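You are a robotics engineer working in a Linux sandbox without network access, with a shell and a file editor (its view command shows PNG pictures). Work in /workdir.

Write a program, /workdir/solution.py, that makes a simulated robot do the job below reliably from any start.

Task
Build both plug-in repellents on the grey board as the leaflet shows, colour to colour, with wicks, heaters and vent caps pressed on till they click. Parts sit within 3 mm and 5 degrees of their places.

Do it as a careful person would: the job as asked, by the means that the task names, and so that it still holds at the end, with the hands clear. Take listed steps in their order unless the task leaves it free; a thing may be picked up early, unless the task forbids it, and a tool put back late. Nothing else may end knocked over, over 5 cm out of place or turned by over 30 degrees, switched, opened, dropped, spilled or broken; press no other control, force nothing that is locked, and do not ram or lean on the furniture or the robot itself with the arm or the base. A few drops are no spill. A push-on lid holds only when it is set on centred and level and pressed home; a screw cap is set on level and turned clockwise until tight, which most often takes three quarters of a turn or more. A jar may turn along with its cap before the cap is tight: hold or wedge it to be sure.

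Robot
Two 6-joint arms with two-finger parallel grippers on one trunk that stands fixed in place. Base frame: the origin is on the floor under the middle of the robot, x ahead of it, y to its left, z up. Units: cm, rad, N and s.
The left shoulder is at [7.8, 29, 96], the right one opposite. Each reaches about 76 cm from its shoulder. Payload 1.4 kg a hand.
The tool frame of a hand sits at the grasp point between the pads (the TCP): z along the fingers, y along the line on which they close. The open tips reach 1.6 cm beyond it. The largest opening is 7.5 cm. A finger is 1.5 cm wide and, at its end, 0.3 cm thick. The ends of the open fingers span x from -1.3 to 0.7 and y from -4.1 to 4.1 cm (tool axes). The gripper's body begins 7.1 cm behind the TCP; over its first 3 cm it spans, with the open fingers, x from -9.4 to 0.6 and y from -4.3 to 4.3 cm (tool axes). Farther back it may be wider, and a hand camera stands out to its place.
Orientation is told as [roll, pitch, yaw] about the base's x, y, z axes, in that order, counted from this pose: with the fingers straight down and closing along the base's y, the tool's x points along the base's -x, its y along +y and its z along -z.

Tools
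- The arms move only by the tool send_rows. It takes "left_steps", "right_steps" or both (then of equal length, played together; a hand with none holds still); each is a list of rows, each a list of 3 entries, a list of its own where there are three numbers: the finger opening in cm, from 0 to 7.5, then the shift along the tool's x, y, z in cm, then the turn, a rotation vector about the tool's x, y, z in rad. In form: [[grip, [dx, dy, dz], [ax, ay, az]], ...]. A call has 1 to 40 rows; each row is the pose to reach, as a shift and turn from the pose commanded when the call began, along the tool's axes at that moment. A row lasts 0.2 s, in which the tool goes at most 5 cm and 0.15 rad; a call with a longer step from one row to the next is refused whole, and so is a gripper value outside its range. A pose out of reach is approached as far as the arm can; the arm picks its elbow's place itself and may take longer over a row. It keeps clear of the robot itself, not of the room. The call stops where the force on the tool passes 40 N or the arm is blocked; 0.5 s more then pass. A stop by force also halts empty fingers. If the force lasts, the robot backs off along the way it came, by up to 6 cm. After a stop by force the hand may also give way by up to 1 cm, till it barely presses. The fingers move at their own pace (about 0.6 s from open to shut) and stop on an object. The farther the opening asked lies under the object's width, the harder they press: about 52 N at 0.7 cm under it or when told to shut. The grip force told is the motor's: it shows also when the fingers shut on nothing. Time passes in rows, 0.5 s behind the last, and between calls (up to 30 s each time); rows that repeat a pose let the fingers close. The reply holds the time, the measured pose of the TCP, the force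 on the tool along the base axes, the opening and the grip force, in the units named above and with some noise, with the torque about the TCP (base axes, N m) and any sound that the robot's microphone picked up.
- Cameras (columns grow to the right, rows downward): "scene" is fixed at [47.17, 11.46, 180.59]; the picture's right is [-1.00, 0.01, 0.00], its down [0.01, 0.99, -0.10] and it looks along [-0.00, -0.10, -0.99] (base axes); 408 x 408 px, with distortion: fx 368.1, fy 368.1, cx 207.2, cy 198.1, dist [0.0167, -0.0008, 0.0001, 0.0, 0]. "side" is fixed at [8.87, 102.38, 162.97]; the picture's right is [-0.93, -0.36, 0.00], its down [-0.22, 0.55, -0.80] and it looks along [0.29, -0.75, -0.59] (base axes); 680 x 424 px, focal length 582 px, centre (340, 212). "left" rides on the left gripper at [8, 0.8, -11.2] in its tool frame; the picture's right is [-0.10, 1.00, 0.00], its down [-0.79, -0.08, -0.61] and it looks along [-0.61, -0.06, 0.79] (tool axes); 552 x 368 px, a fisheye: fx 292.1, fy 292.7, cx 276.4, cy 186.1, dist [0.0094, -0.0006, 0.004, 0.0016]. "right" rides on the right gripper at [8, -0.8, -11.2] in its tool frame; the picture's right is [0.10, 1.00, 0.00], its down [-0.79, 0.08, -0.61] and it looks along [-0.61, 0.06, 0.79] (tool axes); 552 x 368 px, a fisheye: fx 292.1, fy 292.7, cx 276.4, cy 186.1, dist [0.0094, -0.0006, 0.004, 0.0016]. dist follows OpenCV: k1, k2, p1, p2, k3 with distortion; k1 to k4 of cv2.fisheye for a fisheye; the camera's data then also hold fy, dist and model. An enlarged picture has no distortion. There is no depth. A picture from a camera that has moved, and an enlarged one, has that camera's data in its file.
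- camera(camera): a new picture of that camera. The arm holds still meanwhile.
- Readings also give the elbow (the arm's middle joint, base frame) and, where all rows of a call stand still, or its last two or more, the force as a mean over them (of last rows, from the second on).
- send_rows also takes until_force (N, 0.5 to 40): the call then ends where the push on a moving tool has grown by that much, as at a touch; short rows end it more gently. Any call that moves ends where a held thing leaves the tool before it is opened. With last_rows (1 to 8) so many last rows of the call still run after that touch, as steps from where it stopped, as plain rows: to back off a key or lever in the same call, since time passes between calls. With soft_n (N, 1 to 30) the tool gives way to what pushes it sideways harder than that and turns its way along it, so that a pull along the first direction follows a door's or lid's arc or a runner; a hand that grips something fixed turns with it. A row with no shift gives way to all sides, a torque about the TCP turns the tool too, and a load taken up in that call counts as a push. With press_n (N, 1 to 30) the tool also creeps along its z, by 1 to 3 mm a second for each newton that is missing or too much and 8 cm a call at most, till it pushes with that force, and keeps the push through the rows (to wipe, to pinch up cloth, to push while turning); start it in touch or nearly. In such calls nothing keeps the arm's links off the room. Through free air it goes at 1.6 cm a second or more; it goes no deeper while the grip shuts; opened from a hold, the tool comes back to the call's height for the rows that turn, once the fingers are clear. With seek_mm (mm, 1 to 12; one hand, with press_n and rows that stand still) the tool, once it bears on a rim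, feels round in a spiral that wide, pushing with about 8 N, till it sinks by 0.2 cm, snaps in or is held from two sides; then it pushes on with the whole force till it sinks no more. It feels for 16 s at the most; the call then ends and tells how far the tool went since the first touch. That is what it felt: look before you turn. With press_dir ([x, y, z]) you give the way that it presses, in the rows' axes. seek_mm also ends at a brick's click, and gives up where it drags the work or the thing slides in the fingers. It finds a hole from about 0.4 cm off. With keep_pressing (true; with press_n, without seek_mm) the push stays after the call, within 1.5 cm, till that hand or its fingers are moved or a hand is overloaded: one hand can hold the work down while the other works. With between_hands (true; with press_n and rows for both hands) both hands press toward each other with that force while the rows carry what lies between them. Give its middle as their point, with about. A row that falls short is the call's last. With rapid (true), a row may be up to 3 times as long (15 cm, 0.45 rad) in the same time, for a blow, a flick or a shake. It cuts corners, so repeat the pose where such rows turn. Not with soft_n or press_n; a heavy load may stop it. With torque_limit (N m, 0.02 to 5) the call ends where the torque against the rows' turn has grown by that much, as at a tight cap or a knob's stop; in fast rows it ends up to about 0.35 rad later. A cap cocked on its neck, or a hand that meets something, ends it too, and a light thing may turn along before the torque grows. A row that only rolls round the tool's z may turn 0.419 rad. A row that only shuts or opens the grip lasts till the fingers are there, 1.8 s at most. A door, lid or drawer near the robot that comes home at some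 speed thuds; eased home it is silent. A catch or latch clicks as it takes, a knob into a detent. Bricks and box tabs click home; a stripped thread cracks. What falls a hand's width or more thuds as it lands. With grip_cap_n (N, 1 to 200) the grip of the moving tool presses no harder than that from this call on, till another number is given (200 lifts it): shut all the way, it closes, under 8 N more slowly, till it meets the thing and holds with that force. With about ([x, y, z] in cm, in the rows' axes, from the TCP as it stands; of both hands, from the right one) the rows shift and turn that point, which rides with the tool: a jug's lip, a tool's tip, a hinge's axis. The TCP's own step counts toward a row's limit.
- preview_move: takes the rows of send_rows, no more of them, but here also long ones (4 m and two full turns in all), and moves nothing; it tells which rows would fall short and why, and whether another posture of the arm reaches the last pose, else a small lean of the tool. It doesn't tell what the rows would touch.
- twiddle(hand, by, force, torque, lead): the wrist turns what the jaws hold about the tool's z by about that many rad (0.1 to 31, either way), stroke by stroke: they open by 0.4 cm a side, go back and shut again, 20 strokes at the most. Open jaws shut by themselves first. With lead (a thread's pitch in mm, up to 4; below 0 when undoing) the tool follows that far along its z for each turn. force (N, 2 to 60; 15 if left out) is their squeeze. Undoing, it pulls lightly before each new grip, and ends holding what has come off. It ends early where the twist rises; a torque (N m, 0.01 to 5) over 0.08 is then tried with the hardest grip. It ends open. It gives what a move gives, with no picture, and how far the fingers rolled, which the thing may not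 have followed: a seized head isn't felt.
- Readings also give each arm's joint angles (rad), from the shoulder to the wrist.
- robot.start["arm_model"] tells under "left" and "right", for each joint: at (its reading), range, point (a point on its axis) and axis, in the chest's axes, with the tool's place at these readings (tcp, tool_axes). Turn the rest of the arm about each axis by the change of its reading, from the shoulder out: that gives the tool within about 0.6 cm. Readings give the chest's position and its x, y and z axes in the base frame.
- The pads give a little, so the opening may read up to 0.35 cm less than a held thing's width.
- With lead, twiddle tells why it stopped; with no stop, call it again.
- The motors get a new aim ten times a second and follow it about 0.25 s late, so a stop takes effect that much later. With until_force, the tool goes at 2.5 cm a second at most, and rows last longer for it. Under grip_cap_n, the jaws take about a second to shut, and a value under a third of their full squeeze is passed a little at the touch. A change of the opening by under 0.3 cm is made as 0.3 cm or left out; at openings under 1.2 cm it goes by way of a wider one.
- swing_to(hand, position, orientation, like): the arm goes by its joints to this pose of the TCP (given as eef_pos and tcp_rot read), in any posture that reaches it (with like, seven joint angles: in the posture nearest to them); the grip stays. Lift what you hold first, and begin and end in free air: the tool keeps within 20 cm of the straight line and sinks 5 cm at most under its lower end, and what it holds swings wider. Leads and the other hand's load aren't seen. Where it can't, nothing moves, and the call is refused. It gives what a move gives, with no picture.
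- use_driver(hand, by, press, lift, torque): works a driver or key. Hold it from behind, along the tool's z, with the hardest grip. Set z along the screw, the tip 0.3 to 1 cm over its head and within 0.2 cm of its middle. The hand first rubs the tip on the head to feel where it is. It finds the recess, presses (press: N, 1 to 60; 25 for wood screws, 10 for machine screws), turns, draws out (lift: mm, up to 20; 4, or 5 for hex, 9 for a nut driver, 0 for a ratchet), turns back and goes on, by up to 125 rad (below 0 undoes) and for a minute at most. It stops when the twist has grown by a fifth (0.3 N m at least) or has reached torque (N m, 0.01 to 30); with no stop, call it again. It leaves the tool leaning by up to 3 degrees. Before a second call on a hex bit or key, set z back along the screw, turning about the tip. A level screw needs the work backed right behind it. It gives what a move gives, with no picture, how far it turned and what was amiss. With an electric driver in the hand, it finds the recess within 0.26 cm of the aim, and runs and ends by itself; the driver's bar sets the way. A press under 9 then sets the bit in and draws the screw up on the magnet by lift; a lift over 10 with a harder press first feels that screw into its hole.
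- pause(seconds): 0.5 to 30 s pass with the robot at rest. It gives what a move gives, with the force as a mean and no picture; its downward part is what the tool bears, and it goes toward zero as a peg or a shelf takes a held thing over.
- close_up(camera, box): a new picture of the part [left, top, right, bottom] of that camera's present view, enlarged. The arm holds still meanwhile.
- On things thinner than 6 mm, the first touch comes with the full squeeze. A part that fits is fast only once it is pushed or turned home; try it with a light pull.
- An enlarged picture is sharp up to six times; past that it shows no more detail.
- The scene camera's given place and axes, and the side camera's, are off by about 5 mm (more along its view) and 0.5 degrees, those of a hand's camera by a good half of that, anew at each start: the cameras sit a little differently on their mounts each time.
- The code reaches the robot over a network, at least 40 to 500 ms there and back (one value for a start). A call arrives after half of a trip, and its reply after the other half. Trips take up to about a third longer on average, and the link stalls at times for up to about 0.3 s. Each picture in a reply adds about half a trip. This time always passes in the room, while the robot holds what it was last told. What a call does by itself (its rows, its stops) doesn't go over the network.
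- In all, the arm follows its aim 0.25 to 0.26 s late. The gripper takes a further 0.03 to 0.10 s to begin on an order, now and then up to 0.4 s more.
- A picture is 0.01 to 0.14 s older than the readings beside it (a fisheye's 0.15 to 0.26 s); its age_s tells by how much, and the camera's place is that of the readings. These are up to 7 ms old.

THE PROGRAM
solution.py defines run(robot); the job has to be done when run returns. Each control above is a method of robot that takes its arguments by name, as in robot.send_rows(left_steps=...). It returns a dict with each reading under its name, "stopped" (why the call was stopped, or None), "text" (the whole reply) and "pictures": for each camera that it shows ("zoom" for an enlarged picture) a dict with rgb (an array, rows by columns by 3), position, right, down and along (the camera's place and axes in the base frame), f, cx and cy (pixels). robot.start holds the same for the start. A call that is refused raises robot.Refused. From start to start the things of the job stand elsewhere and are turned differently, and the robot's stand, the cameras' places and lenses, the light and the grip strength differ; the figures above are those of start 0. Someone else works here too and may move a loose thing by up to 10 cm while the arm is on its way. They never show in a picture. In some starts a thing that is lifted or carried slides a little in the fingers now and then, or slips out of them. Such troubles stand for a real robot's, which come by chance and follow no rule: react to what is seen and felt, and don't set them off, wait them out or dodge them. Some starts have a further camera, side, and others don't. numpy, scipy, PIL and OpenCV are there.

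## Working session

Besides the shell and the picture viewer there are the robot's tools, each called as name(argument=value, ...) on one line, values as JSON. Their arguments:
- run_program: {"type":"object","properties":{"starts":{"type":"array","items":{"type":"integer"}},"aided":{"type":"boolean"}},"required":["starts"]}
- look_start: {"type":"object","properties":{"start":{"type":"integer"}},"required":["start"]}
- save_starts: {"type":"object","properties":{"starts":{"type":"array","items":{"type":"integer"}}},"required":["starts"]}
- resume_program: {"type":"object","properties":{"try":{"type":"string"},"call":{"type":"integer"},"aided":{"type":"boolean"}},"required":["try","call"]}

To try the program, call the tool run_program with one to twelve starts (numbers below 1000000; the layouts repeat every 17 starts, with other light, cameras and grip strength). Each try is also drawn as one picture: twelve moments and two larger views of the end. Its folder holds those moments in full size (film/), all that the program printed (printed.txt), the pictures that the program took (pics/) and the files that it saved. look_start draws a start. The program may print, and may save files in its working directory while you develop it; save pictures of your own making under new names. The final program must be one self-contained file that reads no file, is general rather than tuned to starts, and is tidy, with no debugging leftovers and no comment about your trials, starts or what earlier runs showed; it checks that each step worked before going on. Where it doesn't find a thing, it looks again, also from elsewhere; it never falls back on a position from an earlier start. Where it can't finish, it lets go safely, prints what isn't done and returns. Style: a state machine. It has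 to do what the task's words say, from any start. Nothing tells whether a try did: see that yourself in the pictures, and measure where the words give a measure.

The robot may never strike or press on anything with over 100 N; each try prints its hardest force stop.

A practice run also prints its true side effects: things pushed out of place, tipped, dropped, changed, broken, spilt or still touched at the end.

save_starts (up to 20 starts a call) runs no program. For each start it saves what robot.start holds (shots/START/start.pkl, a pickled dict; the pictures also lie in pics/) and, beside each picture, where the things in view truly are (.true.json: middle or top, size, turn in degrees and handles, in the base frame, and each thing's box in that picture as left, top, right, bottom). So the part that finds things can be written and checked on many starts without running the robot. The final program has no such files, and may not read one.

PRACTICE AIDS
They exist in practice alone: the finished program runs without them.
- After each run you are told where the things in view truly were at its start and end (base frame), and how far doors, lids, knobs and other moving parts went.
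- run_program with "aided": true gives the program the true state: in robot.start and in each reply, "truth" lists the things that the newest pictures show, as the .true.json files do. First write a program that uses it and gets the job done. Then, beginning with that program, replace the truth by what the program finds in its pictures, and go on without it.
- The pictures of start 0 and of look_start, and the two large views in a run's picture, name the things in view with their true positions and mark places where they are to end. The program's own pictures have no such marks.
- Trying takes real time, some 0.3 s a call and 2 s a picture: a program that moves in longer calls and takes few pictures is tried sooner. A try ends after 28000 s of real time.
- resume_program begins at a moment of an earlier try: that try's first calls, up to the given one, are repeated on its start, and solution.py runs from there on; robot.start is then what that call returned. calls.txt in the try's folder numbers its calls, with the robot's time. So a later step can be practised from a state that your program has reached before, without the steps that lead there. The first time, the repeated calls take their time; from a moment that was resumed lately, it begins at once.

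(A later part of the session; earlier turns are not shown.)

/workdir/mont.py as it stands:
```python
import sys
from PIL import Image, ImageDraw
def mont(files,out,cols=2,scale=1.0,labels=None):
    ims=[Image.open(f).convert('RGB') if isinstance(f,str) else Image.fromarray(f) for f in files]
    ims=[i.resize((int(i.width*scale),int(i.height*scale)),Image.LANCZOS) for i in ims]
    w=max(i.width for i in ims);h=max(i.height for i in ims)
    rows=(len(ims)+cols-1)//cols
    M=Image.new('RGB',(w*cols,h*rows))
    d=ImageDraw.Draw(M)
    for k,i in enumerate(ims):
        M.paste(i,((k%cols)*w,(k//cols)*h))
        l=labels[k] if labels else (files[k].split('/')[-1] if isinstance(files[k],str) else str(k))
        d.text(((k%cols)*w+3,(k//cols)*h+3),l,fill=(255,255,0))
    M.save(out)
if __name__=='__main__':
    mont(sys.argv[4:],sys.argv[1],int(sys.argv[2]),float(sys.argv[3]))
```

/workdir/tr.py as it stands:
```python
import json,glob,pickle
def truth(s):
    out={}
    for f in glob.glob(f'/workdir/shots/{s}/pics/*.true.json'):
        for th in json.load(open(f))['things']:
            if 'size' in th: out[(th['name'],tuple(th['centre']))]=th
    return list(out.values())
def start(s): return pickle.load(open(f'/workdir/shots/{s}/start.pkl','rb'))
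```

```bash
cd /workdir && cat src/a_base.py; cat build.sh; cat h_dev.py 2>/dev/null || ls; cat ed.py
```

```text
import collections
import contextlib
import copy
import functools
import itertools
import math

import cv2
import numpy as np
from scipy.spatial import ConvexHull
from scipy.spatial.transform import Rotation

X, Y, Z = np.eye(3)
HANDS = ("left", "right")


# ---------------------------------------------------------------- rigid poses

def turn(vector):
    return cv2.Rodrigues(np.asarray(vector, float))[0]


def turn_of(matrix):
    return Rotation.from_matrix(matrix[:3, :3]).as_rotvec()


def pose(position=(0, 0, 0), axes=None):
    out = np.eye(4)
    out[:3, 3] = position
    if axes is not None:
        out[:3, :3] = axes
    return out


def spin(vector):
    return pose(axes=turn(vector))


def inv(frame):
    return pose(-frame[:3, :3].T @ frame[:3, 3], frame[:3, :3].T)


def apply(frame, points):
    return np.asarray(points, float) @ frame[:3, :3].T + frame[:3, 3]


def placed(frames, points):
    return np.einsum("...ij,pj->...pi", frames[..., :3, :3], points) + frames[..., None, :3, 3]


def unit(vector):
    vector = np.asarray(vector, float)
    return vector / np.maximum(np.linalg.norm(vector, axis=-1, keepdims=True), 1e-12)


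def twisted(frames, shift, twist):
    """Poses moved by shift and turned in place by twist."""
    out = np.array(frames)
    out[..., :3, 3] += shift
    out[..., :3, :3] = twist @ out[..., :3, :3]
    return out


def shifted(frames, shift):
    return twisted(frames, shift, np.eye(3))


def difference(one, other):
    return np.r_[(one - other)[:3, 3], turn_of(one @ inv(other))]


def angle_between(one, other):
    return np.linalg.norm(turn_of(one @ inv(other)))


def distance_between(one, other):
    return np.linalg.norm(one[:3, 3] - other[:3, 3])


def best_of(rows):
    """The row that has the highest first entry."""
    return max(rows, key=lambda row: row[0])


def between(start, end, part):
    return twisted(start, part * (end - start)[:3, 3], turn(part * turn_of(end @ inv(start))))


def hand_axes(heading, tilt):
    """Tool axes with the fingers leaning from straight down towards the heading, away from the camera."""
    return turn(Z * heading) @ turn(-Y * tilt) @ np.diag([-1.0, 1.0, -1.0])


# ---------------------------------------------------------------- arm kinematics

BASE = {"left": np.array([6.0, 30.0, 96.0]), "right": np.array([6.0, -30.0, 96.0])}
OUTWARD = {"left": 1.0, "right": -1.0}
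SHOULDER, UPPER, FORE, FORE_BEND, WRIST = 2.0, 26.4, 25.224, 0.2402, 7.38
WRIST_IN_TOOL = np.array([-4.39, 0.0, -16.65])
LOW = np.array([-2.58, -1.535, 0.24, -1.535, -1.535, -2.059])
HIGH = np.array([2.58, 2.059, 3.054, 1.535, 1.535, 2.059])
STIFFNESS = np.array([200.0, 350.0, 230.0, 15.0, 15.0, 9.0])


def forward(hand, q):
    """Tool poses for one or many rows of joint angles: heading, shoulder, elbow, wrist pitch, wrist yaw, roll."""
    rows = np.atleast_2d(q)
    pitch = rows[:, 1:4].sum(1)
    axes = (Rotation.from_euler("ZYX", np.c_[rows[:, 0], pitch, rows[:, 4]])
            * Rotation.from_rotvec(rows[:, 5:] * Z)).as_matrix()
    tools = np.tile(np.eye(4), (len(rows), 1, 1))
    tools[:, :3, :3], tools[:, :3, 3] = axes, arm_points(hand, rows)[:, -1] - axes @ WRIST_IN_TOOL
    return tools.reshape(*np.shape(q)[:-1], 4, 4)


def arm_points(hand, q):
    """Two points along the forearm, the wrist's pitch joint, the motor that stands out there, and its yaw joint."""
    pitch = q[..., 1:4].sum(-1)
    angles = np.stack([q[..., 1], q[..., 1] + q[..., 2] - FORE_BEND, pitch, pitch - np.pi / 2], -1)
    lengths = np.array([[UPPER] * 5, FORE * np.array([0.4, 0.7, 1, 1, 1]), [0, 0, 0, WRIST, WRIST], [0, 0, 0, 5.8, 0]])
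    reach, rise = SHOULDER + np.sin(angles) @ lengths, np.cos(angles) @ lengths
    return BASE[hand] + np.stack([reach * np.cos(q[..., :1]), reach * np.sin(q[..., :1]), rise], -1)


def bend_to(reach, rise):
    """The shoulder and elbow angles that put the wrist's pitch joint there."""
    bend = np.arccos(np.clip((reach ** 2 + rise ** 2 - UPPER ** 2 - FORE ** 2) / (2 * UPPER * FORE), -1, 1))
    return np.arctan2(reach, rise) - np.arctan2(FORE * np.sin(bend), UPPER + FORE * np.cos(bend)), bend + FORE_BEND


def inverse(hand, tools, offsets=0.0):
    """Joint angles, less their offsets, for one or many tool poses, and how far (rad) they stay from their limits."""
    axes = tools[..., :3, :3]
    wrist = tools[..., :3, 3] + axes @ WRIST_IN_TOOL - BASE[hand]
    heading = np.arctan2(wrist[..., 1], wrist[..., 0])
    cos, sin = np.cos(heading), np.sin(heading)
    ahead = cos[..., None] * axes[..., 0, :] + sin[..., None] * axes[..., 1, :]
    aside = -sin[..., None] * axes[..., 0, :] + cos[..., None] * axes[..., 1, :]
    pitch = np.mod(np.arctan2(ahead[..., 2], axes[..., 2, 2]) + 0.8, 2 * np.pi) - 0.8
    yaw = -np.arcsin(np.clip(aside[..., 2], -1, 1))
    roll = np.arctan2(aside[..., 0], aside[..., 1])
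    reach = np.hypot(wrist[..., 0], wrist[..., 1]) - SHOULDER - WRIST * np.sin(pitch)
    rise = wrist[..., 2] - WRIST * np.cos(pitch)
    shoulder, elbow = bend_to(reach, rise)
    q = np.stack([heading, shoulder, elbow, pitch - shoulder - elbow, yaw, roll], -1) - offsets
    room = np.minimum(q - LOW, HIGH - q)
    room[..., 2] = np.minimum((UPPER + FORE - np.hypot(reach, rise)) / 10.0, HIGH[2] - elbow)
    room[..., 4] -= 0.15
    return q, room.min(-1)


def yielding(hand, tool, point, force):
    """The step, in the tool's frame, by which a force (N) at a point of the tool bends the soft joints."""
    q = inverse(hand, tool)[0]
    here, local = forward(hand, q), apply(inv(tool), point)
    slopes = (placed(forward(hand, q + 1e-4 * np.eye(6)), local[None])[:, 0] - apply(here, local)) / 1e-2
    return inv(here) @ forward(hand, q + slopes @ force / STIFFNESS)


def tool_pose(reply, hand):
    axes = Rotation.from_euler("xyz", reply[hand + "_tcp_rot"]).as_matrix() @ np.diag([-1.0, 1.0, -1.0])
    return pose(reply[hand + "_eef_pos"], axes)


class Limb:
    """An arm's kinematics in the frame of the room's model.

    Its readings are off that frame by offsets of the wrist's joints, and then by a shift and a twist."""

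    def __init__(self, hand):
        self.hand, self.offsets, self.shift, self.twist = hand, np.zeros(6), np.zeros(3), np.eye(3)
        self.sightings, self.mishaps = [], []

    def bent(self, tools, offsets):
        q = inverse(self.hand, tools)[0]
        return forward(self.hand, q + offsets) @ np.linalg.solve(forward(self.hand, q), tools)

    def as_read(self, tools):
        return self.bent(twisted(tools, -self.shift, self.twist.T), -self.offsets)

    def as_true(self, reads):
        return twisted(self.bent(reads, self.offsets), self.shift, self.twist)

    def joints(self, tools):
        return inverse(self.hand, twisted(tools, -self.shift, self.twist.T), self.offsets)

    def learn(self, read, tool):
        """Fits the offsets to the last sighting in each posture so far; shift and twist take up the rest of this one."""
        q, spread = inverse(self.hand, read)[0], np.array([0.3, 0.3, 0.3, 0.012, 0.012, 0.03])
        slopes = [difference(moved, forward(self.hand, q)) / 1e-4 for moved in forward(self.hand, q + 1e-4 * np.eye(6)[3:])]
        self.sightings = [row for row in self.sightings if np.abs(row[0] - q).max() > 0.25]
        self.sightings.append((q, np.r_[slopes, np.eye(6)[:3], [difference(tool, read)]] / spread))
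        system = np.hstack([np.eye(7, 6) / [0.035, 0.03, 0.035, 0.8, 0.8, 0.3]] + [rows for _, rows in self.sightings])
        self.offsets[3:] = np.linalg.lstsq(system[:6].T, system[6], rcond=None)[0][:3]
        rest = difference(tool, self.bent(read, self.offsets))
        self.shift, self.twist = rest[:3], turn(rest[3:])
#!/bin/sh
# ./build.sh | ./build.sh final | ./build.sh FOLDER CALL [experiment.py]
cd /workdir
if [ "$1" = final ]; then cat src/*.py | grep -v '# DEV$' > solution.py
elif [ "$1" = exp ]; then (cat src/*.py h_dev.py; echo "RESUME = None"; cat $2) > solution.py
elif [ -n "$1" ]; then (cat src/*.py h_dev.py; echo "RESUME = ('$1', $2)"; [ -n "$3" ] && cat $3) > solution.py
else (cat src/*.py h_dev.py; echo "RESUME = None") > solution.py; fi
python3 -m py_compile solution.py


import pickle, time, os, io
np.set_printoptions(precision=2, suppress=True, linewidth=200)
T0 = time.time()
DEV = dict(n=0, calls=0, clock=0.0, fits=[], job=None, snaps={}, rec=None)
KINDS = [BOARD, BLOCK, LEAFLET, BOTTLE, WICK, ROBOT, *HEATER.values(), *CAP.values(), WALL]
class Pk(pickle.Pickler):
    def persistent_id(s, o):
        if isinstance(o, Rec): return 'robot'
        if DEV['rec'] and o is DEV['rec'].Refused: return 'refused'
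        if isinstance(o, type) and globals().get(o.__name__) is o and o.__module__.startswith(('<', '__main')): return ('cls', o.__name__)
        if isinstance(o, Kind) and any(o is k for k in KINDS): return KINDS.index(o)
        if isinstance(o, dict) and 'rgb' in o and DEV['rec']:
            for k, v in DEV['rec'].start['pictures'].items():
                if v is o: return ('pic', k)
class Upk(pickle.Unpickler):
    def persistent_load(s, i): return DEV['rec'] if i == 'robot' else DEV['rec'].Refused if i == 'refused' else (globals()[i[1]] if i[0] == 'cls' else dict(DEV['lens'][i[1]])) if isinstance(i, tuple) else KINDS[i]
    def find_class(s, m, n): return globals()[n] if n in globals() and m not in ('numpy', 'builtins', 'collections') and not m.startswith('numpy') else super().find_class(m, n)
def note(*a):
    line = f"[{DEV['calls']} {DEV['clock']:.0f}s {time.time() - T0:.0f}] " + " ".join(str(x) for x in a)
    open('notes.txt', 'a').write(line + "\n")
    if a[0] == 'state' and DEV['job'] is not None:
        b = io.BytesIO()
        try: Pk(b).dump(DEV['job']); DEV['snaps'][DEV['calls']] = (a[1], b.getvalue())
        except Exception as e: print('snap failed', e)
def keep(view, bodies, others, tag):
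    im = np.ascontiguousarray(view.rgb.clip(0, 255).astype(np.uint8))
    DEV['n'] += 1; job = DEV['job']
    DEV['fits'].append(dict(n=DEV['n'], tag=tag, jpg=cv2.imencode('.png', im)[1], camera=view.camera.copy(), f=view.f, centre=view.centre, frame=bodies[0][1],
        things=[(t.kind.name, t.kind.paints, t.pose.copy()) for t in job.room.things[1:]], tool=job.arm.tool, gap=job.arm.opening, part=job.room.things.index(job.part)-1 if job.part in job.room.things else None))
    for s, T in bodies:
        e = Edges(view, s, T, others)
        if not len(e): continue
        o, f = find_edges(view, e, 3)
        for p, oo, ff in zip(e.pixels, o, f):
            cv2.circle(im, tuple((p * 16).astype(int)), 16, (0, 255, 0) if (abs(oo) < 1.5 and ff > 0.3) else (255, 0, 0), -1, cv2.LINE_AA, 4)
    cv2.imwrite(f"fit{DEV['calls']:03d}_{DEV['n']:03d}_{tag}.jpg", im[..., ::-1])
class Rec:
    def __init__(s, r): s.r = r; s.start = r.start; s.Refused = r.Refused
    def __getattr__(s, n):
        def f(**k):
            o = getattr(s.r, n)(**k)
            DEV['calls'] += 1
            DEV['clock'] = o.get('clock', DEV['clock'])
            if n not in ('camera', 'close_up', 'preview_move'):
                for h in HANDS:
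                    if h + '_steps' in k or n == 'pause':
                        rows = k.get(h + '_steps', [[0, [0] * 3, [0] * 3]])
                        extra = {a: b for a, b in o.items() if not a.startswith(('left_', 'right_', 'chest', 'left joints', 'right joints')) and a not in ('text', 'clock', 'pictures') and b is not None}
                        open('log.txt', 'a').write(f"[{DEV['calls']} {DEV['clock']:.1f}] {h[0]} n{len(rows)} g{rows[-1][0]:.1f} {np.array(rows[-1][1])} {np.array(rows[-1][2])} { {a: np.round(b, 2).tolist() for a, b in k.items() if 'steps' not in a} } -> "
                            f"{np.array(o[h + '_eef_pos'])} q{np.array(o[h + '_joint angles'])} F{np.array(o.get(h + '_mean force', o[h + '_wrist_force']))} gap {o[h + '_finger_gap']} {o[h + '_grip_force']} {extra}\n")
            if o.get('heard'): note('  HEARD', o['heard'])
            return o
        return f
def restore(robot, folder, call):
    rec = DEV['rec'] = Rec(robot)
    data = pickle.load(open(f'/workdir/runs/{folder}/snaps.pkl', 'rb')); DEV['lens'] = data['lens']
    state, blob = data['snaps'][call]; DEV['calls'] = call
    DEV['job'] = Upk(io.BytesIO(blob)).load()
    return DEV['job'], state
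def run(robot):
    try:
        if RESUME:
            job, state = restore(robot, *RESUME)
            if 'experiment' in globals(): experiment(job, state)
            else: job.run(getattr(job, state))
        else:
            DEV['rec'] = Rec(robot); DEV['lens'] = robot.start['pictures']
            job = DEV['job'] = Job(DEV['rec'])
            if 'experiment' in globals(): experiment(job, None)
            else: job.run(job.survey)
    finally:
        pickle.dump(DEV['fits'], open('fits.pkl', 'wb')); pickle.dump(dict(snaps=DEV['snaps'], lens=DEV.get('lens')), open('snaps.pkl', 'wb'))
def sub(f,a,b):
    s=open(f).read(); assert s.count(a)==1,(f,a,s.count(a)); open(f,'w').write(s.replace(a,b))
def cut(f,a,b,new):
    s=open(f).read(); i=s.index(a); j=s.index(b,i) if b else len(s); open(f,'w').write(s[:i]+new+s[j:])
J='src/i_job.py'; A='src/g_arm.py'; P='src/f_plan.py'; R='src/h_room.py'; D='src/d_parts.py'; E='src/e_find.py'; C='src/c_view.py'; B='src/a_base.py'
```

```bash
cd /workdir && ls runs/025_start80/ | grep -E 'fit(09|10|11|12)' | tr '\n' ' '; python3 mont.py /tmp/m.png 4 0.6 runs/025_start80/fit102_037*.jpg runs/025_start80/fit102_038*.jpg runs/025_start80/fit116_039*.jpg runs/025_start80/fit116_040*.jpg; sed -n '/^\[9[0-9] /,/^\[135 /p' runs/025_start80/notes.txt | cut -c1-170 | head -60; cat dv.py lay.py
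```

```text
fit091_036_wick.jpg fit102_037_wick.jpg fit102_038_wick.jpg fit116_039_wick.jpg fit116_040_wick.jpg fit124_041_board.jpg fit125_042_wick.jpg fit125_043_wick.jpg fit125_044_wick.jpg fit125_045_bottle.jpg fit127_046_board.jpg fit128_047_wick.jpg fit128_048_bottle.jpg [91 153s 553] sight wick [0.91] [-0.06 -0.07 -0.12] [0.17 0.03 0.14]
[91 153s 553]   arm left [ 0.17 -1.97  0.21] [14.26  3.67 -0.47] q [-0.5   0.6   1.82  0.83 -0.17  0.88] [ 3.78 -2.93 -0.38]
[93 157s 561] down None [ 0.02  0.01 -0.07] [-0.4  0.2  0.4]
[94 158s 567] gripped 2.21 26.5 [-0.05  0.    0.06]
[95 160s 573] state carry
[96 164s 585] TROUBLE the wick slipped in the fingers
[96 164s 585] state recover
[97 165s 589] state survey
[99 171s 604] check board 0.72 [0. 0. 0.]
[99 171s 604] check block 0.78 [0. 0. 0.]
[99 171s 604] check block 0.75 [0. 0. 0.]
[99 171s 604] check heater 0.83 [0. 0. 0.]
[99 171s 604] check heater 0.76 [0. 0. 0.]
[99 171s 604] check cap 0.83 [0. 0. 0.]
[99 171s 604] check cap 0.95 [0. 0. 0.]
[99 171s 604] check wick 0.48 gone
[100 171s 611] confirm wick 0.85 0.58 [40.62 -0.32 75.15]
[100 171s 611] state choose
[100 171s 611] choose ('wick', 'blue') [40.62 -0.32 75.15] [6.0] ('left', 0.7, True)
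[100 171s 611] state fetch
[102 182s 632] sight wick [0.43, 0.45] [ 1.25  1.45 -1.35] [   3.15    4.66 -179.8 ]
[102 182s 632]   arm left [ 0.01 -1.87 -0.08] [13.16  5.04  0.34] q [-0.39  0.55  1.85  0.52  0.81  1.79] [ 4.3  -3.74 -1.42]
[106 189s 649] down None [-0.16 -0.02  0.17] [-3.3  9.5 18.6]
[108 192s 660] gripped 0.5 31.9 [-0.34  0.68  0.45]
[109 194s 666] TROUBLE the wick slipped in the fingers
[109 194s 666] state recover
[110 195s 670] state survey
[112 202s 686] check board 0.72 [0. 0. 0.]
[112 202s 686] check block 0.77 [0. 0. 0.]
[112 202s 686] check block 0.75 [0. 0. 0.]
[112 202s 686] check heater 0.83 [0. 0. 0.]
[112 202s 686] check heater 0.76 [0. 0. 0.]
[112 202s 686] check cap 0.83 [0. 0. 0.]
[112 202s 686] check cap 0.95 [0. 0. 0.]
[113 202s 689] confirm wick 0.64 0.18 [34.57 -6.92 77.49]
[113 202s 689] check wick 0.55 gone
[114 202s 697] confirm wick 0.85 0.58 [35.53 -7.42 75.15]
[114 202s 697] state choose
[114 202s 697] choose ('wick', 'blue') [35.53 -7.42 75.15] [1.6] ('left', 2.3, True)
[114 202s 697] state fetch
[116 214s 718] sight wick [0.55, 0.63] [2.26 0.64 0.92] [ -1.6   -0.84 179.45]
[116 214s 718]   arm left [ 0.19 -1.52 -0.39] [13.01  5.11 -0.73] q [-0.59  1.02  1.16  1.    0.56 -1.02] [ 4.82 -4.25 -2.41]
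[120 220s 734] down None [-0.06 -0.02  0.17] [0.6 1.7 4.7]
[121 222s 740] gripped 2.21 31.0 [0.09 0.1  0.06]
[122 224s 747] state carry
[123 228s 770] state insert
[124 228s 774] sight board [0.76] [-0.27  0.3  -0.09] [5.7  4.51 1.68]
[124 228s 774]   arm left [-0.03 -0.82 -1.25] [2.09 2.39 0.86] q [-0.56  0.52  2.13 -0.79 -0.05 -0.09] [ 4.59 -4.18 -2.07]
[125 228s 780] measure False 0.82
[125 228s 780] held [ 0.04 -0.02  0.25] [  0.34 -14.51  -0.95]
[125 228s 780] support 0.85 [ 0.11 -0.01  0.01]
[125 228s 780] align [0.45 0.39 7.27] 2.05
[127 233s 798] sight board [0.84] [-0.04  0.3   0.34] [ 0.97 -0.58  0.04]
[127 233s 798]   arm left [-0.38 -0.67 -0.98] [2.59 1.98 0.7 ] q [-0.56  0.62  1.69 -0.07 -0.05 -0.07] [ 4.46 -4.12 -1.97]
[128 233s 803] measure False 0.86
[128 233s 803] held [0. 0. 0.] [-0.01  0.17  0.03]
[128 233s 803] support 0.76 [-0.03  0.01  0.  ]
[128 233s 803] align [0.   0.12 4.93] 0.24
[129 237s 820] lowered False [ 0.   -0.01  0.96] [0.  0.  0.2]
[131 240s 827] state verify
import sys,pickle,time,glob,os
for f in sorted(glob.glob('/workdir/src/*.py')): exec(compile(open(f).read(),f,'exec'))
from mont import mont
def note(*a): pass
def keep(*a): pass
import tr
np.set_printoptions(precision=3,suppress=True,linewidth=170)
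def draw(view,bodies,others=(),k=1,img=None,col=(0,255,0)):
    im=np.ascontiguousarray(view.rgb.clip(0,255).astype(np.uint8)) if img is None else img
    if img is None and k!=1: im=cv2.resize(im,None,fx=k,fy=k,interpolation=cv2.INTER_CUBIC)
    for s,T in bodies:
        e=Edges(view,s,T,others)
        if not len(e): continue
        o,f=find_edges(view,e,3)
        for p,oo,ff in zip(e.pixels,o,f):
            c=col if (abs(oo)<1.5 and ff>0.3) else (255,0,0)
            cv2.circle(im,tuple((((p+0.5)*k-0.5)*16).astype(int)),14,c,-1,cv2.LINE_AA,4)
    return im
def yawp(x,y,z,deg): return pose((x,y,z),turn(Z*np.radians(deg)))
def from_truth(ths):
    out=[]
    for t in ths:
        n=t['name']; x,y,z=t['centre']; P=yawp(x,y,74,t.get('yaw',0)); c='orange' if 'orange' in n else 'blue'
        if n=='repellent board': out.append(Thing(BOARD,P))
        elif n=='parts block': out.append(Thing(BLOCK,P))
        elif n=='refill bottle': out.append(Thing(BOTTLE,P))
        elif n=='wick plug': out.append(Thing(WICK,P@spin(Z*np.pi)@WICK.rests[0]))
        elif 'heater' in n: out.append(Thing(HEATER[c],P@pose((0,-2.2,4.7))))
        elif 'vent cap' in n: out.append(Thing(CAP[c],P))
        elif n=='leaflet' and y>-40: out.append(Thing(LEAFLET,P@pose((0,-9.65,0))@LEAFLET.rests[0]))
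    return out
from dv import *
def make():
    out={}
    for s in range(17):
        k=[0,1,36,3,4,5,6,7,8,9,10,45,12,13,14,15,16][s]
        T=from_truth(tr.truth(k)); T=[t for t in T if t.kind is not BLOCK]
        T+=[Thing(BLOCK,t.pose@inv(HEATER_ON_BLOCK)) for t in T if t.kind.name=='heater']
        if not any(t.kind is LEAFLET for t in T):
            P=Paints(View(tr.start(k)['pictures']['scene'])); T.append(Thing(LEAFLET,P.search(LEAFLET,LEAFLET.rests,[t for t in T if t.kind is BOARD])[0][1]))
        for t in T:
            if t.kind is WICK:
                sc=np.zeros(4)
                for j in range(s,1100,17):
                    if os.path.exists(f'shots/{j}'):
                        for c in ('scene','side'):
                            if c in tr.start(j)['pictures']:
                                P=Paints(View(tr.start(j)['pictures'][c])); sc+=[max(P.match(WICK,[turned_about(t.pose,WICK.middle,a*np.pi/2)],2.0,[o for o in T if o is not t])[0]-0.4,0) for a in range(4)]
                print('   wick',t.middle,sc)
                if sc.argmax()%2 and sc.max()>0.2: t.pose=turned_about(t.pose,WICK.middle,sc.argmax()*np.pi/2); print('   TURNED')
        spots=grid(*[np.arange(low, high, 2.5) for low, high in WORK_AREA.T]).reshape(-1,2); ok=np.zeros(len(spots),bool)
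        for j in range(s,1100,17):
            if os.path.exists(f'shots/{j}'):
                for c in ('scene','side'):
                    if c in tr.start(j)['pictures']: ok|=Paints(View(tr.start(j)['pictures'][c])).bare(spots,5.5)
        out[s]=([(t.kind.name,t.kind.paints,t.pose) for t in T],spots[ok]); print(s,len(T),ok.sum())
    pickle.dump(out,open('v/layouts.pkl','wb'))
def kind_of(n,p): return dict(board=BOARD,block=BLOCK,leaflet=LEAFLET,bottle=BOTTLE,wick=WICK).get(n) or (HEATER if n=='heater' else CAP)[p[0]]
def layout(s):
    T,spots=pickle.load(open('v/layouts.pkl','rb'))[s]
    class R: start=tr.start(s)
    room=Room(R); room.things+=[Thing(kind_of(n,p),P) for n,p,P in T]; room.spots=spots
    L=room.all(LEAFLET)[0].pose; a=-np.pi/4*(s in (8,10,11,13)); room.things.append(Thing(WALL,pose(L[:3,3]*[1,1,0])@spin(Z*a)@pose(X*WALL_BEHIND_LEAFLET)))
    return room
if __name__=='__main__': make()
```

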